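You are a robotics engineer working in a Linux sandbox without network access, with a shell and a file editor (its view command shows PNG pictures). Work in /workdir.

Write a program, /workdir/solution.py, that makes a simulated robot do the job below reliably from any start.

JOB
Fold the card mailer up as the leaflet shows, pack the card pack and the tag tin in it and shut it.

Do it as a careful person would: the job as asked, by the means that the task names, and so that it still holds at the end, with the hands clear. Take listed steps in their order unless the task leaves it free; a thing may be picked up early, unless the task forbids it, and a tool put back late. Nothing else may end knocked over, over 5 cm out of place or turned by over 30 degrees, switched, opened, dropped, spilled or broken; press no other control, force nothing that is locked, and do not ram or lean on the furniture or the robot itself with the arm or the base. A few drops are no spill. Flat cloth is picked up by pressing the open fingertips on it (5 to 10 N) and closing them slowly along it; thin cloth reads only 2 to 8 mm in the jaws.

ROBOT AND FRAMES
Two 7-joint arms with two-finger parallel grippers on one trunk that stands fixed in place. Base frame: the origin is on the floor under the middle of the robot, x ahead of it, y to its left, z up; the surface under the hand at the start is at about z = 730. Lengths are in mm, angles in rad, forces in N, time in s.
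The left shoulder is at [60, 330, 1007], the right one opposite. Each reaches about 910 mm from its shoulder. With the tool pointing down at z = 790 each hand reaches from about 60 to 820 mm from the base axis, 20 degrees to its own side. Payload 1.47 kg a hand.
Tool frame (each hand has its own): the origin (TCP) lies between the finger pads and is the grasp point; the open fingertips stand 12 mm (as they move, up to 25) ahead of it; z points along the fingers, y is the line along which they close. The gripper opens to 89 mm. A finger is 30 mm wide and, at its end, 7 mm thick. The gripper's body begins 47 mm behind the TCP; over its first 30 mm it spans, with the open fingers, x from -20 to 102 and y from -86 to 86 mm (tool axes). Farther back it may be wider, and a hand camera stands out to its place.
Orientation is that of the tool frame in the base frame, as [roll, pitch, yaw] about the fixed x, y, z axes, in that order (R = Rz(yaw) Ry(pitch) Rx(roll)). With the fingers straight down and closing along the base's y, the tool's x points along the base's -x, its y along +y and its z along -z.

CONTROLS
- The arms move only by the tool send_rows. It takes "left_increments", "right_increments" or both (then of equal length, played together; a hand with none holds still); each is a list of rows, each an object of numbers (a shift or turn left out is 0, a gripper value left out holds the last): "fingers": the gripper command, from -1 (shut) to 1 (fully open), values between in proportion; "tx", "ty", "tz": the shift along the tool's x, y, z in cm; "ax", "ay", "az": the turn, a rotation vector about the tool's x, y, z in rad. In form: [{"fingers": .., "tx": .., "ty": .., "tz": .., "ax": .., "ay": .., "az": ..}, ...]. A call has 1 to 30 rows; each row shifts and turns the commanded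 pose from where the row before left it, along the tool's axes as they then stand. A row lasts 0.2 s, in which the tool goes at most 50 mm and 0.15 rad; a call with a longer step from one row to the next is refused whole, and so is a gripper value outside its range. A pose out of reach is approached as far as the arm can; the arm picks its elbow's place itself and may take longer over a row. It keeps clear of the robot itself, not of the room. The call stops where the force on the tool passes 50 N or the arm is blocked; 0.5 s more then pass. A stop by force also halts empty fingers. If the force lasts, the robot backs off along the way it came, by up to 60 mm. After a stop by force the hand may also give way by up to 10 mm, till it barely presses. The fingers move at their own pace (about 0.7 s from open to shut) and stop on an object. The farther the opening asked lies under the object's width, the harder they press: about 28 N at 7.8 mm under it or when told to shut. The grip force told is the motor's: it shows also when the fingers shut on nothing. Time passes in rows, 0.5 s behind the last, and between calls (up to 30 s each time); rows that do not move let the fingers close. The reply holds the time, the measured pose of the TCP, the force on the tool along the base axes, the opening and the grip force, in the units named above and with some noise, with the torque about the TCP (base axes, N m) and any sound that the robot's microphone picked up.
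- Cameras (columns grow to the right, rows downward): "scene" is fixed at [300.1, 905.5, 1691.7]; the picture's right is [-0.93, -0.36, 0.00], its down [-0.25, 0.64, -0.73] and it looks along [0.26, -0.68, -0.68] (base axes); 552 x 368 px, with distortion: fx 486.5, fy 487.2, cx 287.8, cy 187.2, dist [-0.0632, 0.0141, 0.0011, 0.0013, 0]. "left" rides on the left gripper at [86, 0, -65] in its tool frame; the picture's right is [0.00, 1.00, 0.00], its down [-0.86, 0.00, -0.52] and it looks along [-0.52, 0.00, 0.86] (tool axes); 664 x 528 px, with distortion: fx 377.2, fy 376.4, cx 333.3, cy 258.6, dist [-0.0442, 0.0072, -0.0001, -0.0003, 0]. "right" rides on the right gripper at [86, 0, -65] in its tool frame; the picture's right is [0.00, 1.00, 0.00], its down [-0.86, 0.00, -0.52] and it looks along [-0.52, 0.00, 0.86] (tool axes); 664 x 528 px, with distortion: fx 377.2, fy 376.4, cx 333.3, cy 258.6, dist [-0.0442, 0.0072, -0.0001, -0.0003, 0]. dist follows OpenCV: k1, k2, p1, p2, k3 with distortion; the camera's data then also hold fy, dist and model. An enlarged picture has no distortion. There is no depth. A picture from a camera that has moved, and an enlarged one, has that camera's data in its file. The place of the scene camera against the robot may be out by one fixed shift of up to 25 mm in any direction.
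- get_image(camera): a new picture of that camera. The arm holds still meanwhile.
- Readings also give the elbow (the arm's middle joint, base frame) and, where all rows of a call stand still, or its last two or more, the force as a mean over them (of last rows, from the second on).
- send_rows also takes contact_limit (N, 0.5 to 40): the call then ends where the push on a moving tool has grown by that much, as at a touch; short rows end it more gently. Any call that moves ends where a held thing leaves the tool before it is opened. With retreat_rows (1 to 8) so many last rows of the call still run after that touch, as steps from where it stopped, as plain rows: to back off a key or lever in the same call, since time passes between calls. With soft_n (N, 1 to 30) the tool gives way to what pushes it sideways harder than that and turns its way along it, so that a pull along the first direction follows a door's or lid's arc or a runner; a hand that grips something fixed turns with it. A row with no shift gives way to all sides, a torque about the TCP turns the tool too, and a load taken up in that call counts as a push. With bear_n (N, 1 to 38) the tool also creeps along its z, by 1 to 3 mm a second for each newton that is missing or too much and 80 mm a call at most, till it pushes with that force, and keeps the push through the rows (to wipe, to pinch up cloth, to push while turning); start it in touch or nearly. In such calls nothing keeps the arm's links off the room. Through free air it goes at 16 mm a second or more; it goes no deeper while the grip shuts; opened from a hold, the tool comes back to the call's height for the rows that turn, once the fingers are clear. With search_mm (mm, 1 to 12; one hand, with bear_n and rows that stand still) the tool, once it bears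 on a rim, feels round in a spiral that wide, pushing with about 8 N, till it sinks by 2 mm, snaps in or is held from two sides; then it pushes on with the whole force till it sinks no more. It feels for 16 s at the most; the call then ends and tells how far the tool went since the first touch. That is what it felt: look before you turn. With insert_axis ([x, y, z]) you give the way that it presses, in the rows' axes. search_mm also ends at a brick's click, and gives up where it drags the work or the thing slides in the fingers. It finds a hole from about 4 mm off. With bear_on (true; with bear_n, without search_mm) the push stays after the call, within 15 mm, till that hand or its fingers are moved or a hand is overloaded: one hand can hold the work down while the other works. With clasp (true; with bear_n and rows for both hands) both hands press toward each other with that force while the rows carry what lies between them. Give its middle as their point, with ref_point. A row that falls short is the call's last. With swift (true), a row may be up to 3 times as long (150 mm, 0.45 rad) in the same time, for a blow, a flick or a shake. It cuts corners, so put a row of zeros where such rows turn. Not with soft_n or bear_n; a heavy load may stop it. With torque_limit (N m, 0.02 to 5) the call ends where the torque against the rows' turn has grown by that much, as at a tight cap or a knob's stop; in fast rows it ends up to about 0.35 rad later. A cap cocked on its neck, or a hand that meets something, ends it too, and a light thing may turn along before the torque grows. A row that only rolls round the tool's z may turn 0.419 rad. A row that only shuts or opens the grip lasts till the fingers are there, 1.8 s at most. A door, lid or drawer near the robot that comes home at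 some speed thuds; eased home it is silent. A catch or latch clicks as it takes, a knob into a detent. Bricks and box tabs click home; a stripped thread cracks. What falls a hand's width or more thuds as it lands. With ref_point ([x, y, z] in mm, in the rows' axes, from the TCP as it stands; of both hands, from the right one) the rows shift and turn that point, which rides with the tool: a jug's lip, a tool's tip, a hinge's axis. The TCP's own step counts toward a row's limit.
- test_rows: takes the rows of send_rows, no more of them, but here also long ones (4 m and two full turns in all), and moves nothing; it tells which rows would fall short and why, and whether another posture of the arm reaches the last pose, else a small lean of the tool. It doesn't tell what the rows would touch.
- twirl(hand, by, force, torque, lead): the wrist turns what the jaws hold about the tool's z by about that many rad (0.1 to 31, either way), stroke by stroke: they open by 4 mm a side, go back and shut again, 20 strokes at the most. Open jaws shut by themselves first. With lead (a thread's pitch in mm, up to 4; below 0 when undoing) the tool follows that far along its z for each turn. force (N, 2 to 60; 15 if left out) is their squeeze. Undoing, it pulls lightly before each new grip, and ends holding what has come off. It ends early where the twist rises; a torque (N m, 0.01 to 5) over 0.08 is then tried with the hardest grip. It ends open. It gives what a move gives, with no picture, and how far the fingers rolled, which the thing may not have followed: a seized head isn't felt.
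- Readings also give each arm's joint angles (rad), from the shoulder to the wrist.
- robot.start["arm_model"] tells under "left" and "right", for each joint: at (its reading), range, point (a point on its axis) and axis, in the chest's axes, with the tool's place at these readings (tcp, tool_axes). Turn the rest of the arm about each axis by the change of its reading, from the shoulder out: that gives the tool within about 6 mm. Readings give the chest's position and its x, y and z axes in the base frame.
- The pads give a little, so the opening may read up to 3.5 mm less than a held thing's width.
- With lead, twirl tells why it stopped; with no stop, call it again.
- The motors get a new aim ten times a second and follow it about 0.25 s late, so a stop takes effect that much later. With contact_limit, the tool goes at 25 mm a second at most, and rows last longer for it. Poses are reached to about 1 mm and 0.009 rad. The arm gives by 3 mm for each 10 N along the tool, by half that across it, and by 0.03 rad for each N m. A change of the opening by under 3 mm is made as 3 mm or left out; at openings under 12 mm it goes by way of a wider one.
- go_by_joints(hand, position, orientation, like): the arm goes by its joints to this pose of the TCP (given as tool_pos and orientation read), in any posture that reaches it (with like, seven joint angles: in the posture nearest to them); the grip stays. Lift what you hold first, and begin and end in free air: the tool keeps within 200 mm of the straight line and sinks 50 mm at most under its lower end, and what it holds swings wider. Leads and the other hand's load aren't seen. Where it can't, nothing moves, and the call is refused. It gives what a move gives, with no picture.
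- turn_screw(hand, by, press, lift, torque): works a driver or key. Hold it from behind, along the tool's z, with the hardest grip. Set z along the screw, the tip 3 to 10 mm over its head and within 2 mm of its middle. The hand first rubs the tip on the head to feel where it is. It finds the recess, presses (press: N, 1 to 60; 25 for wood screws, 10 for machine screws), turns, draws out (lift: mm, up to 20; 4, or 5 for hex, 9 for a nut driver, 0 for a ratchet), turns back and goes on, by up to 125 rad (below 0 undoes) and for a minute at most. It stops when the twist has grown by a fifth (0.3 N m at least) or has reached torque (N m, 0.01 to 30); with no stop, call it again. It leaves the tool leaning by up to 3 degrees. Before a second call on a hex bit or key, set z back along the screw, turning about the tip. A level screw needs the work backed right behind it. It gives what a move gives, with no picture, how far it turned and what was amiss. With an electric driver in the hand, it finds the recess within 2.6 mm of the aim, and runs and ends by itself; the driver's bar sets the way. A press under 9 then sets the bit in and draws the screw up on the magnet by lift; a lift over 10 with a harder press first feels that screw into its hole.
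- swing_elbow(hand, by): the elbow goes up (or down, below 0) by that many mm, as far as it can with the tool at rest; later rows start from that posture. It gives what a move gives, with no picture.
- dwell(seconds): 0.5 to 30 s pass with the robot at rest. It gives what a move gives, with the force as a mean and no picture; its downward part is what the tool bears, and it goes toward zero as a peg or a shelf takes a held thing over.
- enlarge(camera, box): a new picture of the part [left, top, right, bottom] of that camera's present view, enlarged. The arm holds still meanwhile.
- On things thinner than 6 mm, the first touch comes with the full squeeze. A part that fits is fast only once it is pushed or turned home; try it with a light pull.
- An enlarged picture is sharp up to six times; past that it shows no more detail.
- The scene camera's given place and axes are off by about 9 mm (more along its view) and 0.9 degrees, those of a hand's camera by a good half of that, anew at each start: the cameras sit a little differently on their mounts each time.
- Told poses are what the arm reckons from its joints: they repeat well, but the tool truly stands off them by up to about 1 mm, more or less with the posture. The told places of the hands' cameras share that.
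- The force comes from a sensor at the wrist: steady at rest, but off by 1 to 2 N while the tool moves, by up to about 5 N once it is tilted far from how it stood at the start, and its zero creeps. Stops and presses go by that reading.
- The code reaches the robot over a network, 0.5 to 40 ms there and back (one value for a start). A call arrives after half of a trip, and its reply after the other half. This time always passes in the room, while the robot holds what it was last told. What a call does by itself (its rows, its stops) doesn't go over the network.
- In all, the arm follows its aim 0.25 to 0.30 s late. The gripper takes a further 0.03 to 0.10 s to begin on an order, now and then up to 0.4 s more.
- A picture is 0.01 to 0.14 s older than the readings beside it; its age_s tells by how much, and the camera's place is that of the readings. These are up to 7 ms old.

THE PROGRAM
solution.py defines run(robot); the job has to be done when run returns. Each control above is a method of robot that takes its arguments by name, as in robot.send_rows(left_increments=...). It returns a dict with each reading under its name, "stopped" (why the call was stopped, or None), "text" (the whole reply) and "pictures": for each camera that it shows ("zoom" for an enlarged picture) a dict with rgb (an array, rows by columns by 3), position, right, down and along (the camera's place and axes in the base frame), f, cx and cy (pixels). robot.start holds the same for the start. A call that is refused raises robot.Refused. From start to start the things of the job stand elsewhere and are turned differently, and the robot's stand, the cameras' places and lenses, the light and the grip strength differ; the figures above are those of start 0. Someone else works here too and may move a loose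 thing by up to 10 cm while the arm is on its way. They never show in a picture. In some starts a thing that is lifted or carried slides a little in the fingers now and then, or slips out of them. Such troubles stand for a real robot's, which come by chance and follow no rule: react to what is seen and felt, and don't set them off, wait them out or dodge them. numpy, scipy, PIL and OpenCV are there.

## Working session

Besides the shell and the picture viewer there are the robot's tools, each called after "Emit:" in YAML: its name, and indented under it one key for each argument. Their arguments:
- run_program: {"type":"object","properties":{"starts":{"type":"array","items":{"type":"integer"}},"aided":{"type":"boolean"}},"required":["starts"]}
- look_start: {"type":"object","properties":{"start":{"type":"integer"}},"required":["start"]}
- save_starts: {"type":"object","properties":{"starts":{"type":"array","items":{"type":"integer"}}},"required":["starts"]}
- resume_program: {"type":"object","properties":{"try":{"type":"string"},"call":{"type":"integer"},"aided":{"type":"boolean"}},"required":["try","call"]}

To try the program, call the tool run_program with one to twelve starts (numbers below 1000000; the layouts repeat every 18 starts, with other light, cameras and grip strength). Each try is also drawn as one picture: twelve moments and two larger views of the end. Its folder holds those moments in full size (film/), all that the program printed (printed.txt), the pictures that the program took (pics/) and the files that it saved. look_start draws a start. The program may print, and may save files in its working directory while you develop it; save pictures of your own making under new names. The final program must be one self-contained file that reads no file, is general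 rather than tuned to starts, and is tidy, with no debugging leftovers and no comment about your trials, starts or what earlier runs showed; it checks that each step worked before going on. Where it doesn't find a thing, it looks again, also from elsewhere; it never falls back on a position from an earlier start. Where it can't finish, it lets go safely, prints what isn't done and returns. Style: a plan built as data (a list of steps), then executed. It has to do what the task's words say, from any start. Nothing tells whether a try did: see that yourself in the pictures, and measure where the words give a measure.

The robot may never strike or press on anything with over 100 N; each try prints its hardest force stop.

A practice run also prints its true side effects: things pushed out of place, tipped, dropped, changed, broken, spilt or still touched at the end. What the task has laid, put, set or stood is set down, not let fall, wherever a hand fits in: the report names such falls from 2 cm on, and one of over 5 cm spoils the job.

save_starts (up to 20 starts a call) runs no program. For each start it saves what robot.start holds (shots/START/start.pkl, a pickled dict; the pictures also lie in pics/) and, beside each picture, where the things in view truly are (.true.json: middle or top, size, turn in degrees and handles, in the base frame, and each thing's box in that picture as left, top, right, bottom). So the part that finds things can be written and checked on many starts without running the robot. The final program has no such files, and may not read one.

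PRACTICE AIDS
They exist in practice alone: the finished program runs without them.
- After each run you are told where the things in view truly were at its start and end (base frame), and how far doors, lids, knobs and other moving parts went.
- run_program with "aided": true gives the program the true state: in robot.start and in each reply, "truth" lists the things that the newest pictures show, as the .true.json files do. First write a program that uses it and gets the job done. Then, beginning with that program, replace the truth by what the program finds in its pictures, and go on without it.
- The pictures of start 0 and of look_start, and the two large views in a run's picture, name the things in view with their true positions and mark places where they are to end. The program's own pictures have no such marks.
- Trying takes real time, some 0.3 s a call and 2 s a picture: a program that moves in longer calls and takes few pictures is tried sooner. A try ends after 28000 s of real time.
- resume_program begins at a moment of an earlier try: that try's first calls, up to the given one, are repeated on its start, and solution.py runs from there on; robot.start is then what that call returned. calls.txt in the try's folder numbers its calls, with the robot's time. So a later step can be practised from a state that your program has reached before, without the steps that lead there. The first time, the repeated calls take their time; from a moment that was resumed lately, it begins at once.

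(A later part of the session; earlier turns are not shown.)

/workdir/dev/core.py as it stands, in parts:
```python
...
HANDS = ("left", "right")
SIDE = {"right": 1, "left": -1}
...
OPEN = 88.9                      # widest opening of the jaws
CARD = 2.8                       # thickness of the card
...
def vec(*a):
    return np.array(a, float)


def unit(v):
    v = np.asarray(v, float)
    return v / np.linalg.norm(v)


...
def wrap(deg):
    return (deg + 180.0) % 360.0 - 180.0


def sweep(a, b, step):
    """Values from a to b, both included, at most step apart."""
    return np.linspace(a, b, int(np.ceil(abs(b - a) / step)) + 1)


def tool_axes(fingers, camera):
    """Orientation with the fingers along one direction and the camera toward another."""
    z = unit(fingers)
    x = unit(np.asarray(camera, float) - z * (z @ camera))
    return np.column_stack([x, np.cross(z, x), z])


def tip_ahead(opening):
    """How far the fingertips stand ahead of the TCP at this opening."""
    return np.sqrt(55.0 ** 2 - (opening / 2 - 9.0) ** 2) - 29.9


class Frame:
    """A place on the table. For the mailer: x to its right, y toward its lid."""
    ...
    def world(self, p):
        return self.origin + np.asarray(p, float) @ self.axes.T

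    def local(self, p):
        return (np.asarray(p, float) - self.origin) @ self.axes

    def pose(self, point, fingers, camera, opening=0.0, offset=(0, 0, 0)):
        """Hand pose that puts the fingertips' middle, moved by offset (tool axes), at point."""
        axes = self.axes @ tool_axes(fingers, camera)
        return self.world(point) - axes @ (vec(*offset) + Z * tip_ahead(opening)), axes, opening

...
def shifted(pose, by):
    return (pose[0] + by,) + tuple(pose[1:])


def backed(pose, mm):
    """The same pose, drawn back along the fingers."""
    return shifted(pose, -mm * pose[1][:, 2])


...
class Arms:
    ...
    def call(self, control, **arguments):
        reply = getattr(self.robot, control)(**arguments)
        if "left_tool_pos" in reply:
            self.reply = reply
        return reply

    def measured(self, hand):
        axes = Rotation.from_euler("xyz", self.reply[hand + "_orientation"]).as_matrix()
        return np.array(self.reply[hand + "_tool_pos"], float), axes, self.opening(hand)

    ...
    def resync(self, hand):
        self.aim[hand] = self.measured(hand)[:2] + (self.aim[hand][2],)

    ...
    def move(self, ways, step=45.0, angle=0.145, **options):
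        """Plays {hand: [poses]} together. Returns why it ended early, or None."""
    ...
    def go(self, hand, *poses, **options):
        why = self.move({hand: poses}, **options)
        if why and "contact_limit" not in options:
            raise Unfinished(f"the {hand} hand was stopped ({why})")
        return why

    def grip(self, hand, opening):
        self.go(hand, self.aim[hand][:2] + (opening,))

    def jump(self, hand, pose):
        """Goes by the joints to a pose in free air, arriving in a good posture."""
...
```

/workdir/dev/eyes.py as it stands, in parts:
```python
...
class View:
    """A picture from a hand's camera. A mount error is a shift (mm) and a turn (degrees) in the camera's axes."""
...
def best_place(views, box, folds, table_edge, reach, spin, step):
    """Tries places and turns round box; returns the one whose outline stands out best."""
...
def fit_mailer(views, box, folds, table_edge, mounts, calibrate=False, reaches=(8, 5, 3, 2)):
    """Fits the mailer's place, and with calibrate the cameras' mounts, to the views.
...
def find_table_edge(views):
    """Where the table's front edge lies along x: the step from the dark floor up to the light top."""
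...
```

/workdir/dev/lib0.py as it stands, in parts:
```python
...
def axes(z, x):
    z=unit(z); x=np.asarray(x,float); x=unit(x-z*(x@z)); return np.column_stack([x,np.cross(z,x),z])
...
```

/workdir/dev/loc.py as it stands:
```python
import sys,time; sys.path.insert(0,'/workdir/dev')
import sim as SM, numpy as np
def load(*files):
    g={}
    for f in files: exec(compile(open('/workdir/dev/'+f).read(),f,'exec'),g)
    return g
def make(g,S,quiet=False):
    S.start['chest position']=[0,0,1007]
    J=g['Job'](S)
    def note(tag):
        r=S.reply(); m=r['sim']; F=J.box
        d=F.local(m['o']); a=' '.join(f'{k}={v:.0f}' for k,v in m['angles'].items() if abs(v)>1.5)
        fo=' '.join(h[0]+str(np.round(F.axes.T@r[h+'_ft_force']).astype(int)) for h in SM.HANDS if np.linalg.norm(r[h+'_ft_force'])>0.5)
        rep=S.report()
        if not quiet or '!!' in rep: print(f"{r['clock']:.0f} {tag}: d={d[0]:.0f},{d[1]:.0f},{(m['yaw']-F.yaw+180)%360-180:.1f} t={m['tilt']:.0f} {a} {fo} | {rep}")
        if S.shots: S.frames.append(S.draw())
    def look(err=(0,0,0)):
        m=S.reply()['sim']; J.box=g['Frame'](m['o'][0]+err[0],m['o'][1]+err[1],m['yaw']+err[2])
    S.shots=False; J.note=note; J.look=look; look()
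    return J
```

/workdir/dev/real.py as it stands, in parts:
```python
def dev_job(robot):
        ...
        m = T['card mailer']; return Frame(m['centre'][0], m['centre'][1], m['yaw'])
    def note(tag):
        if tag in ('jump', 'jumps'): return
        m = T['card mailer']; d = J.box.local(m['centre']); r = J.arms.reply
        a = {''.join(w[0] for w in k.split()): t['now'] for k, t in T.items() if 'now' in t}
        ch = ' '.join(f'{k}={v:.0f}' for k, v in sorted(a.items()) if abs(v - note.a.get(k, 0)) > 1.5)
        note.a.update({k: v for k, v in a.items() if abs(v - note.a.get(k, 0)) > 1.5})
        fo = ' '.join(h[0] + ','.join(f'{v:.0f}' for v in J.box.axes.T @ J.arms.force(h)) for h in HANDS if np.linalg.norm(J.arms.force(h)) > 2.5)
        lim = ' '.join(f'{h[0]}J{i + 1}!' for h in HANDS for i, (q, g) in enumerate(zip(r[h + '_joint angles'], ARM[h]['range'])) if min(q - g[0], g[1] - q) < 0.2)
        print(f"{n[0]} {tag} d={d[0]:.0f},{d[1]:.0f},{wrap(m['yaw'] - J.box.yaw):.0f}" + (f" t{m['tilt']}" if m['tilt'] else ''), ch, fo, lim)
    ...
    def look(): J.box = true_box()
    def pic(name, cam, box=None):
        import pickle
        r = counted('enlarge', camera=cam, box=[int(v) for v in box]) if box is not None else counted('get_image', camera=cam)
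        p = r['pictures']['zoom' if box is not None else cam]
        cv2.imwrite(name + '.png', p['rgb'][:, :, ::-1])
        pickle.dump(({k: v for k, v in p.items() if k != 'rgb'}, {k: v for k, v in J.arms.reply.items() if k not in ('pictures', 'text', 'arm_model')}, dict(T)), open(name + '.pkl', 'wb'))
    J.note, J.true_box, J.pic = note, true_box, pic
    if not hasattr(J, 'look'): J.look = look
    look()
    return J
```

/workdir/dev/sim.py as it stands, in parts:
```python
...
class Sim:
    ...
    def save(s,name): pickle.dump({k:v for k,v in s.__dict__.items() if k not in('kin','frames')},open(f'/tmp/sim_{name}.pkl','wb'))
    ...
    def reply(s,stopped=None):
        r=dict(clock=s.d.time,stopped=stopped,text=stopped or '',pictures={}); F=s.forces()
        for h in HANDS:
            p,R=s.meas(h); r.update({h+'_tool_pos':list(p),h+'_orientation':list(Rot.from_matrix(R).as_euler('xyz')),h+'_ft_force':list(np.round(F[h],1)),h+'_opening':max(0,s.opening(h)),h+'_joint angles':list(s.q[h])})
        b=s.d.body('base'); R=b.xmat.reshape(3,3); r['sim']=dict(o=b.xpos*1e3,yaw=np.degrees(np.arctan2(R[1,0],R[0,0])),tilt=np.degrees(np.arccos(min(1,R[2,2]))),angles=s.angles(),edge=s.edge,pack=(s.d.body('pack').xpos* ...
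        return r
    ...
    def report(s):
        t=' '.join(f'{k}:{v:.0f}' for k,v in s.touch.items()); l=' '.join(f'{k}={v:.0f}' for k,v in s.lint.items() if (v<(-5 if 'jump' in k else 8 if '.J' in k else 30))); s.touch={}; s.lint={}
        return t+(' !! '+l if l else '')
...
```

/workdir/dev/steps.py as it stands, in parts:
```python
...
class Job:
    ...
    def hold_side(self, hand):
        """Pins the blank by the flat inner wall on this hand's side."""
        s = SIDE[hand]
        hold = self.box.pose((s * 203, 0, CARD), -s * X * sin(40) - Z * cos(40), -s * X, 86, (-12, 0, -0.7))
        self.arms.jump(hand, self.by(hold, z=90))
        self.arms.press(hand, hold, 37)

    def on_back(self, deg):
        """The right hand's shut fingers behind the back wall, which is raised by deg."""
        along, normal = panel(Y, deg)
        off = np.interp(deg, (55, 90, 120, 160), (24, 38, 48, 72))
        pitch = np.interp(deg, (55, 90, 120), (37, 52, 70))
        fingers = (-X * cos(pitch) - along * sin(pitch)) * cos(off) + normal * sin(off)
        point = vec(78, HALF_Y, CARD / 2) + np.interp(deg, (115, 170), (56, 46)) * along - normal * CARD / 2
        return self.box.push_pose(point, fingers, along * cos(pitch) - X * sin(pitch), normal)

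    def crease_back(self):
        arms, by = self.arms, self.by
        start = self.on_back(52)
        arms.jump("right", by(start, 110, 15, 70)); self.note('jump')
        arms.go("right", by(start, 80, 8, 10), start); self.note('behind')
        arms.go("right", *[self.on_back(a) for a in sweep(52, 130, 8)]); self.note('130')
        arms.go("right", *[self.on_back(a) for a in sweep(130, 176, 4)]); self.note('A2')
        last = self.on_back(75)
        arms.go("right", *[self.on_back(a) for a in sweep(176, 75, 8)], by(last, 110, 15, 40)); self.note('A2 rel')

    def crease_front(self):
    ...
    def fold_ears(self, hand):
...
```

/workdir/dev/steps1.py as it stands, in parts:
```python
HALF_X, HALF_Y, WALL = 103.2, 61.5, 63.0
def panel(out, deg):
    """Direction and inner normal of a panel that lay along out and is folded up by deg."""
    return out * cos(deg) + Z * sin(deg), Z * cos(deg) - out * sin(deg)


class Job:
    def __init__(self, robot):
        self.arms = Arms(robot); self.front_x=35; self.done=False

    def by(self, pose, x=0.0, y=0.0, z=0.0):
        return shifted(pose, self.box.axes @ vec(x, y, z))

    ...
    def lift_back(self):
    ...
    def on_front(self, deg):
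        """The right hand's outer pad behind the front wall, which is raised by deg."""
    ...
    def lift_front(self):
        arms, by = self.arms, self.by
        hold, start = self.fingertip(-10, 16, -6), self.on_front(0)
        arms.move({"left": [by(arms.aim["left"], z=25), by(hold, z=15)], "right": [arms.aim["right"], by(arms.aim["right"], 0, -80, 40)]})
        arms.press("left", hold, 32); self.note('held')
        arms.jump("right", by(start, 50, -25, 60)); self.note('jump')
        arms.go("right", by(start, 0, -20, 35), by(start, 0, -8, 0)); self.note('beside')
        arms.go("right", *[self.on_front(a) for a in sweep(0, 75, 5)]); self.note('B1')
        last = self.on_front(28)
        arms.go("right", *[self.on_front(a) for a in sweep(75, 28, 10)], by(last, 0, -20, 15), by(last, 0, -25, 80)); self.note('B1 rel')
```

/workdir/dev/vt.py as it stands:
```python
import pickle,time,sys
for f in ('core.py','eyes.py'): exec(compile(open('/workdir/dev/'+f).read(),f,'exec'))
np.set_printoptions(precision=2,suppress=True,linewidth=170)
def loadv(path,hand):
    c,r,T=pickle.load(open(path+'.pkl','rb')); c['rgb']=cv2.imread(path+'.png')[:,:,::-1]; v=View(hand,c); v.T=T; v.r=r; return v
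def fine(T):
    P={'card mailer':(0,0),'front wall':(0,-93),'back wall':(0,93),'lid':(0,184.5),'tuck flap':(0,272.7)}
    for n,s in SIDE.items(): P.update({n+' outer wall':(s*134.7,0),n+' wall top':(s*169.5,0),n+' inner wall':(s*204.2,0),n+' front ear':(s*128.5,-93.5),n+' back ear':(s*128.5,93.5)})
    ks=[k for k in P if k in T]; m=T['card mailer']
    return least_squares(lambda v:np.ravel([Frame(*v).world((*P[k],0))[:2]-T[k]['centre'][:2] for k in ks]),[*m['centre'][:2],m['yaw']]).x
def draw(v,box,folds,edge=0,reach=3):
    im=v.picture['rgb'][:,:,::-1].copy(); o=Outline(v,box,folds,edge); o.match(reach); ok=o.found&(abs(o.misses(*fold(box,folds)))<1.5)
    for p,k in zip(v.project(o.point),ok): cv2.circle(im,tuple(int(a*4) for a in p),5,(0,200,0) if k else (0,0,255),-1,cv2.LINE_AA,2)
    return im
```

Emit:
run_program:
  starts: [3]
  aided: true

```text
start 3: the program ran to its end; ended at 65 s after 53 calls; force stops 3, the hardest at 50 N; side effects: none; picture: runs/020_start3/film.png
truly, at the start (base frame, mm): card mailer middle [460.0, 53.0, 731.0], turned -94.0 degrees; card pack middle [536.0, 424.0, 739.0], turned -73.0 degrees; card mailer inside top [464.0, 53.0, 733.0], turned -94.0 degrees; tag tin middle [560.0, -211.0, 739.0], turned -87.0 degrees; card mailer left front ear middle [378.0, 187.0, 731.0], turned to -0.0 degrees (shut 90.0, open 0.0); card mailer left wall top middle [473.0, 222.0, 731.0], turned to 0.0 degrees (shut 90.0, open 0.0); card mailer left outer wall middle [470.0, 187.0, 731.0], turned to 0.0 degrees (shut 90.0, open 0.0); card mailer left inner wall middle [475.0, 256.0, 731.0], turned to 0.0 degrees (shut 90.0, open 0.0); card mailer right wall top middle [447.0, -117.0, 731.0], turned to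 0.0 degrees (shut 90.0, open 0.0); card mailer right outer wall middle [449.0, -82.0, 731.0], turned to 0.0 degrees (shut 90.0, open 0.0); card mailer right back ear middle [541.0, -81.0, 731.0], turned to 0.0 degrees (shut 90.0, open 0.0); card mailer right inner wall middle [444.0, -151.0, 731.0], turned to 0.0 degrees (shut 90.0, open 0.0); card mailer right front ear middle [359.0, -67.0, 731.0], turned to -0.0 degrees (shut 90.0, open 0.0); card mailer left back ear middle [561.0, 173.0, 731.0], turned to 0.0 degrees (shut 90.0, open 0.0); card mailer front wall middle [367.0, 60.0, 731.0], turned to 0.0 degrees (shut 90.0, open 0.0); card mailer right lid wing middle [636.0, -76.0, 731.0], turned to 0.0 degrees (shut 90.0, open 0.0)
truly, at the end (base frame, mm): card mailer middle [364.0, 61.0, 732.0], turned -96.0 degrees; card pack middle [536.0, 424.0, 739.0], turned -73.0 degrees; card mailer inside top [368.0, 61.0, 733.0], turned -96.0 degrees; tag tin middle [560.0, -211.0, 739.0], turned -87.0 degrees; card mailer right outer wall middle [350.0, -73.0, 731.0], turned to -0.0 degrees (shut 90.0, open 0.0); card mailer left outer wall middle [378.0, 195.0, 731.0], turned to -0.0 degrees (shut 90.0, open 0.0); card mailer right wall top middle [347.0, -108.0, 732.0], turned to 1.1 degrees (shut 90.0, open 0.0); card mailer left wall top middle [382.0, 230.0, 732.0], turned to 1.0 degrees (shut 90.0, open 0.0); card mailer right inner wall middle [343.0, -142.0, 732.0], turned to 0.2 degrees (shut 90.0, open 0.0); card mailer left inner wall middle [385.0, 264.0, 732.0], turned to 0.1 degrees (shut 90.0, open 0.0); card mailer right front ear middle [260.0, -56.0, 732.0], turned to 0.2 degrees (shut 90.0, open 0.0); card mailer left front ear middle [286.0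, 197.0, 732.0], turned to 0.1 degrees (shut 90.0, open 0.0); card mailer left back ear middle [468.0, 178.0, 732.0], turned to 0.1 degrees (shut 90.0, open 0.0); card mailer right back ear middle [442.0, -75.0, 732.0], turned to 0.1 degrees (shut 90.0, open 0.0); card mailer front wall middle [272.0, 71.0, 732.0], turned to 0.1 degrees (shut 90.0, open 0.0); card mailer back wall middle [457.0, 52.0, 732.0], turned to 0.0 degrees (shut 90.0, open 0.0)
truly, parts that move: card mailer left front ear turns from 90 (shut) to 0 (open) degrees: -0 at the start, -0 to 0.1 on the way, 0.1 at the end; card mailer left wall top turns from 90 (shut) to 0 (open) degrees: 0 at the start, 0 to 1.3 on the way, 1 at the end; card mailer left outer wall turns from 90 (shut) to 0 (open) degrees: 0 at the start, -0.1 to 0 on the way, -0 at the end; card mailer left inner wall turns from 90 (shut) to 0 (open) degrees: 0 at the start, -0.1 to 0.1 on the way, 0.1 at the end; card mailer right wall top turns from 90 (shut) to 0 (open) degrees: 0 at the start, 0 to 1.2 on the way, 1.1 at the end; card mailer right outer wall turns from 90 (shut) to 0 (open) degrees: 0 at the start, -0.1 to 0 on the way, -0 at the end; card mailer right back ear turns from 90 (shut) to 0 (open) degrees: 0 at the start, 0 to 0.1 on the way, 0.1 at the end; card mailer right inner wall turns from 90 (shut) to 0 (open) degrees: 0 at the start, -0.1 to 0.2 on the way, 0.2 at the end
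STOP stopped in row 3 (right hand): the held thing left the tool; the commanded pose is now the measured one
d6 (-50, 0) [-37.   1.] [-2.  1. 12. -4. -2. 12.] [ 5.  1. 10.  4. -1. 11.] None
STOP stopped in row 3 (left hand): the force on the tool passed its limit at 50 N (the readings are from after the stop); the
d6 (50, 0) [11.  1.] [-10.   3.  26.  -8.  -3.  26.] [-2. -0.  7. -1.  0.  3.] stopped in row 3 (left hand): the force on the tool passed its limit at 50 N (the readings are from after the stop); the commanded pose is now the measured one
STOP stopped in row 1 (left hand): the held thing left the tool; the commanded pose is now the measured one
d6 (0, 50) [ 2. 24.] [-2.  0. 11. -4. -1. 14.] [-0. -4. 10.  1. -5. 12.] None
STOP stopped in row 1 (left hand): the held thing left the tool; the commanded pose is now the measured one
d6slow (0, -50) [  3. -24.] [-5.  1. 14. -4. -2. 13.] [-1.  5. 12. -1.  4. 10.] None
STOP stopped in row 1 (left hand): the held thing left the tool; the commanded pose is now the measured one
d6fast (-50, 0) [-32.   1.] [-5.  1. 12. -4. -2. 14.] [ 4.  1. 10.  5. -1. 10.] None
bear (50, 0) [35.  1.] [-2.  1. 10. -3. -2. 10.] [-4.  0.  8. -5. -1. 12.] None
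STOP stopped in row 1 (left hand): the held thing left the tool; the commanded pose is now the measured one
bear (-50, 0) [-34.   2.] [-3.  1. 11. -3. -1. 11.] [ 4.  0. 10.  4. -1. 10.] None
STOP stopped in row 4 (right hand): the force on the tool passed its limit at 50 N (the readings are from after the stop); th
shut (50, 0) [24.  0.] [-8.  4. 24. -8. -6. 25.] [ 0. -1.  2.  0.  0.  0.] stopped in row 4 (right hand): the force on the tool passed its limit at 50 N (the readings are from after the stop); the commanded pose is now the measured one
shut (-50, 0) [-30.   1.] [-3.  1. 11. -5. -4. 14.] [ 4.  1.  9.  4. -1. 10.] None
STOP stopped in row 3 (left hand): the force on the tool passed its limit at 50 N (the readings are from after the stop); the
lean (50, 0) [6. 0.] [-9.  5. 26. -7. -8. 28.] [-0.  1.  2. -0. -2.  4.] stopped in row 3 (left hand): the force on the tool passed its limit at 50 N (the readings are from after the stop); the commanded pose is now the measured one
lean (-50, 0) [-33.   0.] [-5.  2. 14. -5. -4. 16.] [ 5.  1. 11.  5. -1. 12.] None
```

```bash
cd /workdir; cat > dev/steps0.py <<'E'

    def picture(self, hand):
        return View(hand, self.arms.call("get_image", camera=hand)["pictures"][hand], self.mounts[hand])

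    def over_blank(self, hand):
        """A pose from which the hand's camera looks back over the flat blank."""
        x, y = self.box.origin[:2]
        return vec(x + 10, np.clip(y, -40, 80) - SIDE[hand] * 150, 1060), tool_axes(0.25 * X - Z, X), 0.0

    def survey(self):
        """Finds the blank and the table's edge, and learns how the cameras sit on the hands."""
        arms = self.arms
        for hand in sorted(HANDS, key=lambda h: abs(arms.aim[h][0][1])):
            arms.jump(hand, (vec(330, -SIDE[hand] * 170, 1100), tool_axes(-Z, -X), OPEN))
        views = [self.picture(h) for h in HANDS]
        self.box = best_place(views, Frame(500, 30, 0), {}, -np.inf, 220, 180, 16)
        for hand in HANDS:
            arms.jump(hand, self.over_blank(hand))
        views += [self.picture(h) for h in HANDS]
        self.box = best_place(views, self.box, {}, -np.inf, 24, 10, 6)
        self.box, shares = fit_mailer(views, self.box, {}, find_table_edge(views), self.mounts, True, (22, 14, 8, 5, 3, 2))
        self.edge = find_table_edge(views)
        return min(shares) > 0.6

    def look_flat(self):
        self.arms.move({h: [self.over_blank(h)] for h in HANDS})
        views = [self.picture(h) for h in HANDS]
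        self.box = best_place(views, self.box, {}, self.edge, 130, 35, 14)
        self.box = best_place(views, self.box, {}, self.edge, 18, 8, 6)
        self.box, shares = fit_mailer(views, self.box, {}, self.edge, self.mounts)
        return min(shares) > 0.6

    def drag(self, goal):
        """One stroke: both hands bear on the flat blank and slide it toward the goal. They slip by about a third."""
        arms, now = self.arms, self.box
        shift, spin = (goal.origin - now.origin) / 0.7, wrap(goal.yaw - now.yaw) / 0.7
        part = min(1.0, 150 / (np.linalg.norm(shift) + 2.6 * abs(spin)))
        way = [Frame(*(now.origin + t * shift)[:2], now.yaw + t * spin) for t in np.linspace(0, part, 7)]
        pairs = [((-135, 0), (135, 0)), ((-95, -40), (30, 170)), ((95, -40), (-30, 170)), ((0, -50), (0, 200))]
        pair = max(([vec(*p, CARD) for p in pair] for pair in pairs), key=lambda p: abs(way[3].axes[1] @ unit(p[1] - p[0])))
        spots = dict(zip(HANDS, sorted(pair, key=lambda p: -way[3].world(p)[1])))
        poses = {h: [(f.world(spots[h]) + Z * (tip_ahead(0) - 2), tool_axes(-Z, X), 0.0) for f in way] for h in HANDS}
        arms.move({h: [shifted(poses[h][0], z * Z) for z in (70, 10)] for h in HANDS})
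        arms.move({h: poses[h][:1] for h in HANDS}, step=4)
        arms.move({h: poses[h][:1] + poses[h] for h in HANDS}, step=14, bear_n=8)
        arms.move({h: [shifted(arms.aim[h], 40 * Z)] for h in HANDS})
        for hand in HANDS:
            arms.resync(hand)
        done = 0.7 * part
        self.box = Frame(*(now.origin + done * shift)[:2], now.yaw + done * spin)

    def bring_to_edge(self):
        for _ in range(14):
            x, y = self.box.origin[:2]
            goal = Frame(self.edge + 80, np.clip(y, 0, 50), -90)
            if abs(x - goal.origin[0]) < 5 and abs(y - goal.origin[1]) < 20 and abs(wrap(self.box.yaw + 90)) < 2:
                return True
            self.drag(goal)
            ok = self.look_flat(); self.note(f'drag {ok} {np.round(self.box.origin[:2])} {self.box.yaw:.1f}')
        return False

    def look_pose(self, hand):
        return self.box.pose((SIDE[hand] * 110, -120, 290), -Z, -Y, OPEN)

    def snap(self, tag, hands=HANDS):
        for h in hands:
            self.arms.jump(h, self.look_pose(h)); self.arms.grip(h, OPEN)
        for h in hands:
            self.pic(tag + h, h)
E
python3 - <<'E'
s=open('/workdir/dev/steps1.py').read()
s=s.replace("self.front_x=35; self.done=False\n","self.front_x=35; self.done=False\n        self.mounts = {h: np.zeros(6) for h in HANDS}\n")
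a=s.index("        last = self.on_front(28)")
s=s[:a]+'''        arms.go("right", *[self.on_front(a) for a in sweep(75, 50, 10)])
        along = panel(-Y, 48)[0]
        pinch = lambda box, opening: box.pose(vec(self.front_x, -HALF_Y, CARD / 2) + 40 * along, -along, -X, opening)
        arms.go("right", pinch(self.box, 14), pinch(self.box, 0), pinch(self.box, 0)); self.note('pinched')
        arms.go("left", by(arms.aim["left"], z=20), by(arms.aim["left"], -120, -20, 120))
        self.box = Frame(max(460, self.edge + 80), self.box.origin[1], -90)
        arms.go("right", pinch(self.box, 0), step=20); self.note('slid')
        arms.go("right", pinch(self.box, 30), backed(pinch(self.box, 30), 50)); self.note('B1 rel')
'''
open('/workdir/dev/steps1.py','w').write(s)
s=open('/workdir/dev/real.py').read()
s=s.replace("    if not hasattr(J, 'look'): J.look = look\n","    J.tlook = look\n").replace("def note(tag):\n","def note(tag):\n        if tag in J.mute: return\n").replace("J.T = T","J.T = T; J.mute = ()")
open('/workdir/dev/real.py','w').write(s)
E
dev/mk <<'E'
print(J.survey(), J.edge, J.mounts); J.bring_to_edge()
J.lift_back(); J.lift_front(); J.snap('B1'); J.note('snap')
J.tlook(); J.hold_side('left'); J.note('held')
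J.crease_back(); J.front_x = -35; J.crease_front()
A.go('left', by(A.aim['left'], z=60)); J.snap('B2'); J.note('snap')
E
```

```text
(no output)
```

Emit:
run_program:
  starts: [3]
  aided: true

```text
start 3: the program ran to its end; ended at 87 s after 49 calls; force stops 0; side effects: mailer left inner is still touched; picture: runs/021_start3/film.png
truly, at the start (base frame, mm): card mailer middle [460.0, 53.0, 731.0], turned -94.0 degrees; card pack middle [536.0, 424.0, 739.0], turned -73.0 degrees; card mailer inside top [464.0, 53.0, 733.0], turned -94.0 degrees; tag tin middle [560.0, -211.0, 739.0], turned -87.0 degrees; card mailer left front ear middle [378.0, 187.0, 731.0], turned to -0.0 degrees (shut 90.0, open 0.0); card mailer left wall top middle [473.0, 222.0, 731.0], turned to 0.0 degrees (shut 90.0, open 0.0); card mailer left outer wall middle [470.0, 187.0, 731.0], turned to 0.0 degrees (shut 90.0, open 0.0); card mailer left inner wall middle [475.0, 256.0, 731.0], turned to 0.0 degrees (shut 90.0, open 0.0); card mailer right wall top middle [447.0, -117.0, 731.0], turned to 0.0 degrees (shut 90.0, open 0.0); card mailer right outer wall middle [449.0, -82.0, 731.0], turned to 0.0 degrees (shut 90.0, open 0.0); card mailer right back ear middle [541.0, -81.0, 731.0], turned to 0.0 degrees (shut 90.0, open 0.0); card mailer right inner wall middle [444.0, -151.0, 731.0], turned to 0.0 degrees (shut 90.0, open 0.0); card mailer right front ear middle [359.0, -67.0, 731.0], turned to -0.0 degrees (shut 90.0, open 0.0); card mailer left back ear middle [561.0, 173.0, 731.0], turned to 0.0 degrees (shut 90.0, open 0.0); card mailer front wall middle [367.0, 60.0, 731.0], turned to 0.0 degrees (shut 90.0, open 0.0); card mailer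 right lid wing middle [636.0, -76.0, 731.0], turned to 0.0 degrees (shut 90.0, open 0.0)
truly, at the end (base frame, mm): card mailer middle [467.0, 50.0, 732.0], turned -90.0 degrees; card pack middle [536.0, 424.0, 739.0], turned -73.0 degrees; card mailer inside top [471.0, 50.0, 733.0], turned -90.0 degrees; tag tin middle [561.0, -210.0, 739.0], turned -87.0 degrees; card mailer left inner wall middle [466.0, 254.0, 731.0], turned to 0.5 degrees (shut 90.0, open 0.0); card mailer left wall top middle [467.0, 220.0, 731.0], turned to -0.4 degrees (shut 90.0, open 0.0); card mailer left outer wall middle [467.0, 185.0, 731.0], turned to -0.0 degrees (shut 90.0, open 0.0); card mailer left back ear middle [546.0, 178.0, 756.0], turned to 0.0 degrees (shut 90.0, open 0.0); card mailer left front ear middle [380.0, 177.0, 748.0], turned to 1.2 degrees (shut 90.0, open 0.0); card mailer left lid wing middle [601.0, 166.0, 832.0], turned to 0.0 degrees (shut 90.0, open 0.0); card mailer back wall middle [547.0, 50.0, 757.0], turned to 53.8 degrees (shut 90.0, open 0.0); card mailer front wall middle [379.0, 50.0, 748.0], turned to 32.6 degrees (shut 90.0, open 0.0); card mailer lid middle [601.0, 51.0, 831.0], turned to 0.3 degrees (shut 90.0, open 0.0); card mailer right front ear middle [380.0, -77.0, 748.0], turned to 0.0 degrees (shut 90.0, open 0.0); card mailer tuck flap middle [652.0, 51.0, 902.0], turned to -0.0 degrees (shut 90.0, open 0.0); card mailer right lid wing middle [598.0, -64.0, 834.0], turned to 9.4 degrees (shut 90.0, open 0.0)
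truly, parts that move: card mailer left front ear turns from 90 (shut) to 0 (open) degrees: -0 at the start, -0 to 1.5 on the way, 1.2 at the end; card mailer left wall top turns from 90 (shut) to 0 (open) degrees: 0 at the start, -0.4 to 0.4 on the way, -0.4 at the end; card mailer left outer wall turns from 90 (shut) to 0 (open) degrees: 0 at the start, 0 to 0.2 on the way, -0 at the end; card mailer left inner wall turns from 90 (shut) to 0 (open) degrees: 0 at the start, 0 to 0.5 on the way, 0.5 at the end; card mailer right wall top turns from 90 (shut) to 0 (open) degrees: 0 at the start, 0 to 0.4 on the way, 0.3 at the end; card mailer right outer wall turns from 90 (shut) to 0 (open) degrees: 0 at the start, 0 to 0.2 on the way, 0.2 at the end; card mailer right back ear turns from 90 (shut) to 0 (open) degrees: 0 at the start, 0 to 0 on the way, 0 at the end; card mailer right inner wall turns from 90 (shut) to 0 (open) degrees: 0 at the start, 0 to 0 on the way, -0 at the end
True 299.66253461957234 {'left': array([ 3.47409186,  0.29577502,  8.85542697, -0.43897754, -0.50117906,
        0.01605145]), 'right': array([  2.65630722,  -1.96764376, -12.18089238,   0.42903216,
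        -0.05447084,   0.36187021])}
15 drag True [382.  52.] -92.0 d=-0,0,-0   
19 seesaw d=-0,-1,-0 t7 fw=-4 l-0,-1,4 
20 under d=-0,-1,-0 t7  l-0,-1,3 
22 released d=-0,0,-0 t4 fw=-1  
25 held d=-1,0,1 bw=5 fw=1 l=3 rlw=7 l-7,-5,27 
26 A1 d=-0,0,1 bw=126 l=7 rlw=15 l-7,-5,27 
27 A1 rel d=-0,0,1 bw=57 rlw=10 l-5,-5,26 
31 held d=1,2,1 l=1 l-5,-6,24 
33 beside d=1,2,1  l-4,-6,24 
34 B1 d=2,3,1 bw=55 fw=69 l-2,-3,22 r-0,-3,-3 
36 pinched d=2,4,1 fw=46 l-2,-2,22 r3,-3,6 
38 slid d=2,5,0  r0,-2,5 
39 B1 rel d=2,7,0 fw=33  
45 snap d=2,7,0   
49 held d=0,0,0  l2,-7,35 
UNFINISHED the right hand cannot reach [ 598. -152.  843.]
49 x d=0,0,0  l2,-7,35
```

```bash
cd /workdir; cat > /tmp/v.py <<'E'
exec(open('/workdir/dev/vt.py').read())
import json,glob
for k in range(18):
    s=pickle.load(open(f'/workdir/shots/{k}/start.pkl','rb')); T={}
    for f in glob.glob(f'/workdir/shots/{k}/pics/*.true.json'):
        j=json.load(open(f)); T.update({t['name'].replace('card mailer ',''):t for t in (j if isinstance(j,list) else j.get('things',j.get('truth',[])))})
    V=[View(h,s['pictures'][h]) for h in HANDS]; tr=fine(T); M={h:np.zeros(6) for h in HANDS}
    b=best_place(V,Frame(500,30,0),{},-1e3,220,180,16); g=np.r_[b.origin[:2],b.yaw]-tr
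    b,sh=fit_mailer(V,Frame(*tr),{},0,M,True,(22,14,8,5,3,2))
    print(k,np.round(tr),'global err',np.round(g),np.array(sh),'edge',round(find_table_edge(V)))
E
dev/r /tmp/v.py
```

```text
0 [582.  71. -57.] global err [-3.  6.  3.] [1.   0.99] edge 401
1 [ 551.  -29. -117.] global err [-4. -4. -0.] [0.94 0.93] edge 400
2 [453.  27. -59.] global err [-0.  3. -1.] [0.99 0.99] edge 300
3 [460.  53. -94.] global err [-7. -7.  3.] [1. 1.] edge 303
4 [463.  53. -93.] global err [ 6. -7.  2.] [1. 1.] edge 513
5 [ 555.   -3. -101.] global err [-8.  2.  3.] [0. 1.] edge 465
6 [ 398.   33. -108.] global err [-8. 13. -2.] [1. 1.] edge 509
7 [ 446.  111. -118.] global err [ 7. -3.  2.] [0.99 0.99] edge 462
8 [482. -89. -60.] global err [ 2.  9. -0.] [1. 1.] edge 303
9 [544. 113. -58.] global err [ 3. -5. -2.] [0.86 0.92] edge 397
10 [539. -70.  31.] global err [8. 6. 4.] [1. 1.] edge 516
11 [ 559.   27. -119.] global err [-12.   3.   2.] [0.91 0.94] edge 399
12 [573. -30. -81.] global err [-11.  -3.   2.] [0.   0.99] edge 395
13 [449.  48. -62.] global err [ 4. -2.  2.] [0.95 1.  ] edge 508
14 [578. 150. -58.] global err [ 0.  5. -2.] [1.   0.98] edge 404
15 [556.  54. -58.] global err [-9.  8. -2.] [0.95 0.  ] edge 400
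16 [482.  66. -96.] global err [ 2. 11. -2.] [0.97 0.  ] edge 354
17 [ 483.   50. -108.] global err [  1. -20.   3.] [0.89 0.92] edge 351
```

```bash
cd /workdir; python3 - <<'E'
s=open('/workdir/dev/steps1.py').read()
s=s.replace("Frame(max(460, self.edge + 80)","Frame(max(440, self.edge + 76)")
open('/workdir/dev/steps1.py','w').write(s)
s=open('/workdir/dev/steps2.py').read()
s=s.replace("(55, 90, 120), (37, 52, 70)","(55, 90, 120), (30, 48, 70)").replace("(55, 90, 120, 160), (24, 38, 48, 72)","(55, 90, 120, 160), (17, 36, 48, 72)")
s=s.replace("vec(78, HALF_Y","vec(np.interp(deg, (55, 120), (84, 78)), HALF_Y")
s=s.replace("start = self.on_back(52)","start = self.on_back(48)").replace("sweep(52, 130, 8)","sweep(48, 130, 8)")
s=s.replace('by(start, 110, 15, 70)','by(start, 125, -40, 70)').replace('by(start, 80, 8, 10), start','by(start, 95, 5, 10), start').replace('by(last, 110, 15, 40)','by(last, 100, 10, 30)')
open('/workdir/dev/steps2.py','w').write(s)
E
cat > /tmp/t.py <<'E'
from loc import *
import sys
g=load('core.py','eyes.py','steps.py')
for o,e in (((480,50),400),((330,0),250)):
    S=SM.Sim(o=o,edge=e); J=make(g,S,quiet=True); J.edge=e; n=J.note; J.note=lambda t:S.report(); J.lift_back(); J.lift_front(); J.note=n
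    J=make(g,S); J.arms.reply=S.reply(); J.arms.aim={h:S.cmd[h]+(S.w[h],) for h in SM.HANDS}
    try:
        for h in SM.HANDS: J.arms.jump(h,J.look_pose(h))
        J.note('look'); J.hold_side('left'); J.note('held')
        J.crease_back(); J.front_x=-35; J.crease_front(); S.save('B2')
    except Exception as x: print(repr(x)); J.note('x')
E
dev/mk <<< pass; dev/r /tmp/t.py | grep -v -E "^[0-9]+ (behind|jump|held)[^!]*$" | sed -E 's/[LR]_pad>.inner:3[0-9]+//; s/[lr]\[[ 0-9-]+ 3[0-9]\]//; s/rwing=[0-9] //'
```

```text
43 look: d=0,0,0.0 t=0 front=36 back=57  |  !! l.J7=5 r.J4=7 r.J7=6
48 held: d=-0,-0,-0.0 t=0 front=36 back=57  |  !! l.J7=5
49 jump: d=-0,-0,-0.0 t=0 front=36 back=57  |  !! r.J7=7
51 behind: d=-0,-0,-0.0 t=0 front=36 back=57  |  !! r.J2=6 r.table=22
53 130: d=-0,-2,-0.5 t=0 front=36 back=124  r[0 2 4] |  R_body>rwing:0 R_bar>lid:2 R_knuckle>rwing:1 R_bar>back:4 R_plate>back:5 !! r.J2=6 r.table=22
56 A2: d=-0,-2,-0.5 t=0 front=35 back=166 rbear=-80 lbear=-80  r[ 0 -6 18] | R_plate>back:13  R_pad>back:14
60 A2 rel: d=-0,-2,-0.6 t=0 front=35 back=91 rbear=-36 lbear=-41  | R_pad>back:5 R_plate>back:13  R_bar>lid:0
64 jump: d=-0,-2,-0.6 t=0 front=35 back=91 rbear=-36 lbear=-41  |  !! r.J4=7
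68 130: d=0,4,0.9 t=2 front=126 back=91 rbear=-36 lbear=-41 louter=2  r[ 3 -6  0] |  R_pad>front:6
71 B2: d=-0,4,1.0 t=0 front=162 back=91 rfear=-30 rbear=-36 lfear=-30 lbear=-41  r[ 3  5 27] | R_pad>front:18  R_plate>front:17
74 B2 rel: d=-0,5,1.1 t=0 front=90 back=91 rfear=-20 rbear=-36 lfear=-20 lbear=-41  | R_plate>front:11 R_pad>front:13 
44 look: d=0,0,-0.0 t=0 front=36 back=56  |  !! l.J4=6 l.J7=6 r.J4=5 r.J7=6
49 held: d=-0,-0,-0.0 t=0 front=36 back=56  |  !! l.J7=5 l.J4=7
50 jump: d=-0,-0,-0.0 t=0 front=36 back=56  |  !! r.J7=7
52 behind: d=-0,-0,-0.0 t=0 front=36 back=56  |  !! r.table=22 r.leaflet=-1
54 130: d=-0,-2,-0.5 t=0 front=35 back=124  r[0 2 4] |  R_body>rwing:1 R_bar>lid:1 R_knuckle>rwing:1 R_bar>back:3 R_plate>back:5 !! r.table=22 r.leaflet=-1
57 A2: d=-0,-2,-0.5 t=0 front=35 back=166 rbear=-80 lbear=-80  r[ 0 -6 18] | R_plate>back:13  R_pad>back:14 !! r.J4=7
61 A2 rel: d=-0,-2,-0.6 t=0 front=35 back=91 rbear=-36 lbear=-41  | R_pad>back:5 R_plate>back:13  R_bar>lid:0 !! r.J4=7
65 jump: d=-0,-2,-0.6 t=0 front=35 back=91 rbear=-36 lbear=-41  |  !! r.J4=5
69 130: d=0,4,0.9 t=2 front=126 back=91 rbear=-36 lbear=-41 louter=2  r[ 3 -6  0] |  R_pad>front:6 !! r.J4=6
72 B2: d=-0,4,1.0 t=0 front=162 back=91 rfear=-30 rbear=-36 lfear=-30 lbear=-41  r[ 3  5 27] | R_pad>front:18  R_plate>front:17
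75 B2 rel: d=-0,5,1.1 t=0 front=90 back=91 rfear=-20 rbear=-36 lfear=-20 lbear=-41  | R_plate>front:17 R_pad>front:13  !! r.J4=7
```

```bash
cd /workdir; sed -i 's/Frame(max(440, self.edge + 76)/Frame(max(420, self.edge + 76)/' dev/steps1.py; dev/mk <<'E'
J.edge=300; J.mute=('behind',)
J.hold_side('left'); J.note('held')
J.crease_back(); J.front_x = -35; J.crease_front()
A.go('left', by(A.aim['left'], z=60)); J.snap('B2'); J.note('snap')
J.tlook(); J.hold_side('left'); J.fold_ears('right')
A.go('left', by(A.aim['left'], z=60)); J.snap('E1'); J.note('snap')
J.tlook(); J.hold_side('right'); J.fold_ears('left')
A.go('right', by(A.aim['right'], z=60)); J.snap('E2'); J.note('snap')
E
```

```text
(no output)
```

Emit:
resume_program:
  try: "021_start3"
  call: 45
  aided: true

```text
start 3: the program ran to its end; ended at 224 s after 66 calls; force stops 0; side effects: none; picture: runs/022_start3/film.png
truly, at the start (base frame, mm): card mailer middle [460.0, 53.0, 731.0], turned -94.0 degrees; card pack middle [536.0, 424.0, 739.0], turned -73.0 degrees; card mailer inside top [464.0, 53.0, 733.0], turned -94.0 degrees; tag tin middle [560.0, -211.0, 739.0], turned -87.0 degrees; card mailer left front ear middle [378.0, 187.0, 731.0], turned to -0.0 degrees (shut 90.0, open 0.0); card mailer left wall top middle [473.0, 222.0, 731.0], turned to 0.0 degrees (shut 90.0, open 0.0); card mailer left outer wall middle [470.0, 187.0, 731.0], turned to 0.0 degrees (shut 90.0, open 0.0); card mailer left inner wall middle [475.0, 256.0, 731.0], turned to 0.0 degrees (shut 90.0, open 0.0); card mailer right wall top middle [447.0, -117.0, 731.0], turned to 0.0 degrees (shut 90.0, open 0.0); card mailer right outer wall middle [449.0, -82.0, 731.0], turned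 to 0.0 degrees (shut 90.0, open 0.0); card mailer right back ear middle [541.0, -81.0, 731.0], turned to 0.0 degrees (shut 90.0, open 0.0); card mailer right inner wall middle [444.0, -151.0, 731.0], turned to 0.0 degrees (shut 90.0, open 0.0); card mailer right front ear middle [359.0, -67.0, 731.0], turned to -0.0 degrees (shut 90.0, open 0.0); card mailer left back ear middle [561.0, 173.0, 731.0], turned to 0.0 degrees (shut 90.0, open 0.0); card mailer front wall middle [367.0, 60.0, 731.0], turned to 0.0 degrees (shut 90.0, open 0.0); card mailer right lid wing middle [636.0, -76.0, 731.0], turned to 0.0 degrees (shut 90.0, open 0.0)
truly, at the end (base frame, mm): card mailer middle [486.0, 53.0, 732.0], turned -86.0 degrees; card pack middle [536.0, 424.0, 739.0], turned -73.0 degrees; card mailer inside top [490.0, 54.0, 733.0], turned -86.0 degrees; tag tin middle [561.0, -210.0, 739.0], turned -87.0 degrees; card mailer left front ear middle [433.0, 150.0, 770.0], turned to 88.5 degrees (shut 90.0, open 0.0); card mailer right front ear middle [447.0, -51.0, 770.0], turned to 87.8 degrees (shut 90.0, open 0.0); card mailer front wall middle [414.0, 48.0, 761.0], turned to 69.1 degrees (shut 90.0, open 0.0); card mailer right lid wing middle [606.0, -54.0, 844.0], turned to 6.5 degrees (shut 90.0, open 0.0); card mailer left lid wing middle [592.0, 176.0, 844.0], turned to 1.4 degrees (shut 90.0, open 0.0); card mailer left back ear middle [529.0, 159.0, 771.0], turned to 84.1 degrees (shut 90.0, open 0.0); card mailer right back ear middle [543.0, -46.0, 771.0], turned to 83.7 degrees (shut 90.0, open 0.0); card mailer tuck flap middle [638.0, 64.0, 922.0], turned to -0.0 degrees (shut 90.0, open 0.0); card mailer lid middle [600.0, 61.0, 842.0], turned to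 0.1 degrees (shut 90.0, open 0.0); card mailer left outer wall middle [477.0, 188.0, 732.0], turned to 0.1 degrees (shut 90.0, open 0.0); card mailer right outer wall middle [496.0, -81.0, 732.0], turned to 0.0 degrees (shut 90.0, open 0.0); card mailer left wall top middle [474.0, 223.0, 732.0], turned to -0.5 degrees (shut 90.0, open 0.0)
truly, parts that move: card mailer left front ear turns from 90 (shut) to 0 (open) degrees: -0 at the start, -18.6 to 172 on the way, 88.5 at the end; card mailer left wall top turns from 90 (shut) to 0 (open) degrees: 0 at the start, -0.7 to 0.4 on the way, -0.5 at the end; card mailer left outer wall turns from 90 (shut) to 0 (open) degrees: 0 at the start, -0.4 to 0.2 on the way, 0.1 at the end; card mailer left inner wall turns from 90 (shut) to 0 (open) degrees: 0 at the start, 0 to 0.8 on the way, 0.6 at the end; card mailer right wall top turns from 90 (shut) to 0 (open) degrees: 0 at the start, -0.5 to 0.4 on the way, -0.5 at the end; card mailer right outer wall turns from 90 (shut) to 0 (open) degrees: 0 at the start, 0 to 0.8 on the way, 0 at the end; card mailer right back ear turns from 90 (shut) to 0 (open) degrees: 0 at the start, -17.1 to 164.3 on the way, 83.7 at the end; card mailer right inner wall turns from 90 (shut) to 0 (open) degrees: 0 at the start, -0.2 to 0.6 on the way, 0.5 at the end
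4 held d=0,0,0 bw=54 fw=33 rlw=9 l2,-8,32 
7 130 d=0,0,0 bw=127 rlw=6 l2,-6,32 r-0,3,1 
8 A2 d=0,0,0 bw=146 lbe=-17 rbe=-17 l2,-5,32 r3,7,30 
9 A2 rel d=-0,-4,-1 lbe=-7 rbe=-7 l1,-6,32 
12 130 d=-1,4,1 bw=77 fw=124 l1,-4,32 r1,-3,3 
13 B2 d=-3,15,3 fw=146 lfe=-19 rfe=-19 l1,-4,30 r5,-9,16 
STOP stopped in row 5 (right hand): the held thing left the tool; the commanded pose is now the measured one
15 B2 rel d=-3,18,4 fw=80 lfe=-6 rfe=-6 l-1,0,7 
22 snap d=-3,18,4   
30 ear d=0,0,0 bw=64 rbe=164 l0,-6,33 
31 ear rel d=0,0,0 rbe=84 l0,-6,34 
35 ear d=0,1,0 fw=68 rfe=172 l0,-5,34 
36 ear rel d=0,1,0 rfe=88 l1,-5,32 
STOP stopped in row 2 (left hand): the held thing left the tool; the commanded pose is now the measured one
44 snap d=0,1,0   
52 ear d=0,0,0 lbe=165 r0,-6,29 
53 ear rel d=0,0,0 lbe=84 r1,-6,29 
57 ear d=0,0,0 lfe=172 r0,-6,30 
58 ear rel d=0,0,0 lfe=88 r1,-5,29 
STOP stopped in row 2 (right hand): the held thing left the tool; the commanded pose is now the measured one
66 snap d=0,0,0
```

```bash
cd /workdir; dev/mk <<'E'
J.edge=300; J.mute=('behind',)
J.hold_side('left')
start = J.on_back(48)
A.jump("right", by(start, 125, -40, 70)); A.go("right", by(start, 95, 5, 10), start, *[J.on_back(a) for a in sweep(48, 130, 8)])
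def tip(p): return np.round(J.box.local(p[0]+p[1][:,2]*tip_ahead(0))-(0,61.5,1.4),1)
for a in (130,140,150,160,170,176):
    A.go('right',J.on_back(a),step=4); m=A.measured('right'); print(a,tip(A.aim['right']),tip(m),np.round(np.degrees(Rotation.from_matrix(m[1]@A.aim['right'][1].T).as_rotvec()),1),end=' '); J.note('')
J.pic('z','left')
for k in range(3):
    A.go('right',by(A.aim['right'],z=-3),step=4); print(tip(A.aim['right']),tip(A.measured('right')),end=' '); J.note('')
E
```

```text
(no output)
```

Emit:
resume_program:
  try: "021_start3"
  call: 45
  aided: true

```text
start 3: the program ran to its end; ended at 103 s after 16 calls; force stops 0; side effects: mailer back is still touched; mailer left inner is still touched; picture: runs/023_start3/film.png
truly, at the start (base frame, mm): card mailer middle [460.0, 53.0, 731.0], turned -94.0 degrees; card pack middle [536.0, 424.0, 739.0], turned -73.0 degrees; card mailer inside top [464.0, 53.0, 733.0], turned -94.0 degrees; tag tin middle [560.0, -211.0, 739.0], turned -87.0 degrees; card mailer left front ear middle [378.0, 187.0, 731.0], turned to -0.0 degrees (shut 90.0, open 0.0); card mailer left wall top middle [473.0, 222.0, 731.0], turned to 0.0 degrees (shut 90.0, open 0.0); card mailer left outer wall middle [470.0, 187.0, 731.0], turned to 0.0 degrees (shut 90.0, open 0.0); card mailer left inner wall middle [475.0, 256.0, 731.0], turned to 0.0 degrees (shut 90.0, open 0.0); card mailer right wall top middle [447.0, -117.0, 731.0], turned to 0.0 degrees (shut 90.0, open 0.0); card mailer right outer wall middle [449.0, -82.0, 731.0], turned to 0.0 degrees (shut 90.0, open 0.0); card mailer right back ear middle [541.0, -81.0, 731.0], turned to 0.0 degrees (shut 90.0, open 0.0); card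 mailer right inner wall middle [444.0, -151.0, 731.0], turned to 0.0 degrees (shut 90.0, open 0.0); card mailer right front ear middle [359.0, -67.0, 731.0], turned to -0.0 degrees (shut 90.0, open 0.0); card mailer left back ear middle [561.0, 173.0, 731.0], turned to 0.0 degrees (shut 90.0, open 0.0); card mailer front wall middle [367.0, 60.0, 731.0], turned to 0.0 degrees (shut 90.0, open 0.0); card mailer right lid wing middle [636.0, -76.0, 731.0], turned to 0.0 degrees (shut 90.0, open 0.0)
truly, at the end (base frame, mm): card mailer middle [466.0, 50.0, 731.0], turned -90.0 degrees; card pack middle [536.0, 424.0, 739.0], turned -73.0 degrees; card mailer inside top [470.0, 50.0, 733.0], turned -90.0 degrees; tag tin middle [561.0, -210.0, 739.0], turned -87.0 degrees; card mailer left inner wall middle [467.0, 254.0, 731.0], turned to 0.9 degrees (shut 90.0, open 0.0); card mailer left wall top middle [467.0, 220.0, 731.0], turned to -0.8 degrees (shut 90.0, open 0.0); card mailer right back ear middle [509.0, -69.0, 763.0], turned to -46.5 degrees (shut 90.0, open 0.0); card mailer left outer wall middle [466.0, 185.0, 731.0], turned to 0.0 degrees (shut 90.0, open 0.0); card mailer right outer wall middle [466.0, -85.0, 731.0], turned to 0.0 degrees (shut 90.0, open 0.0); card mailer back wall middle [499.0, 50.0, 745.0], turned to 154.3 degrees (shut 90.0, open 0.0); card mailer right lid wing middle [415.0, -65.0, 782.0], turned to 6.1 degrees (shut 90.0, open 0.0); card mailer left back ear middle [509.0, 169.0, 763.0], turned to -46.5 degrees (shut 90.0, open 0.0); card mailer left lid wing middle [416.0, 166.0, 784.0], turned to 0.0 degrees (shut 90.0, open 0.0); card mailer right wall top middle [466.0, -120.0, 732.0], turned to 0.3 degrees (shut 90.0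, open 0.0); card mailer lid middle [417.0, 50.0, 784.0], turned to 0.8 degrees (shut 90.0, open 0.0); card mailer left front ear middle [380.0, 178.0, 748.0], turned to 1.2 degrees (shut 90.0, open 0.0)
truly, parts that move: card mailer left front ear turns from 90 (shut) to 0 (open) degrees: -0 at the start, -0 to 1.2 on the way, 1.2 at the end; card mailer left wall top turns from 90 (shut) to 0 (open) degrees: 0 at the start, -0.8 to 0.4 on the way, -0.8 at the end; card mailer left outer wall turns from 90 (shut) to 0 (open) degrees: 0 at the start, 0 to 0 on the way, 0 at the end; card mailer left inner wall turns from 90 (shut) to 0 (open) degrees: 0 at the start, 0 to 0.9 on the way, 0.9 at the end; card mailer right wall top turns from 90 (shut) to 0 (open) degrees: 0 at the start, 0 to 0.3 on the way, 0.3 at the end; card mailer right outer wall turns from 90 (shut) to 0 (open) degrees: 0 at the start, 0 to 0.2 on the way, 0 at the end; card mailer right back ear turns from 90 (shut) to 0 (open) degrees: 0 at the start, -46.5 to 0 on the way, -46.5 at the end; card mailer right inner wall turns from 90 (shut) to 0 (open) degrees: 0 at the start, 0 to 0 on the way, -0 at the end
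130 [ 76.2 -27.4  39.9] [ 75.8 -27.6  40.7] [-0.1 -0.3  0.1] 7  d=-0,-1,0 bw=129 fw=33 rlw=6 l2,-6,35 r0,2,2 
140 [ 76.2 -32.9  32.9] [ 76.2 -30.8  35.1] [-0.  -0.3 -0.3] 8  d=-0,-1,0 bw=136 l2,-6,35 r0,4,2 
150 [ 76.2 -36.9  25.3] [ 75.4 -32.3  31.8] [ 0.3 -0.7 -0.1] 9  d=-0,-1,0 bw=140 lbe=-5 rbe=-5 l2,-6,34 r1,4,10 
160 [ 76.2 -39.3  17.4] [ 75.  -32.5  28.9] [ 0.8 -1.1 -0.5] 10  d=-0,-1,0 bw=143 lbe=-12 rbe=-12 l2,-6,34 r2,6,15 
170 [ 76.2 -40.   10. ] [ 74.  -30.6  25.7] [ 1.2 -1.3 -0.4] 11  d=-0,-1,0 bw=146 lbe=-20 rbe=-20 l2,-6,35 r2,6,22 
176 [ 76.2 -40.8   5.8] [ 73.4 -30.3  24.8] [ 1.1 -1.6 -0.3] 12  d=-0,-1,0 bw=149 lbe=-27 rbe=-27 l2,-6,35 r4,5,28 
[ 76.2 -40.8   2.8] [ 73.6 -31.1  23.4] 14  d=-0,-1,0 lbe=-32 rbe=-32 l2,-6,34 r5,3,30 
[ 76.2 -40.8  -0.2] [ 73.3 -31.5  21.7] 15  d=-0,-1,0 bw=152 lbe=-38 rbe=-38 l2,-5,34 r6,1,33 
[ 76.2 -40.8  -3.2] [ 72.8 -31.5  19.5] 16  d=-0,-1,0 bw=154 lbe=-46 rbe=-46 l2,-5,34 r6,1,34
```

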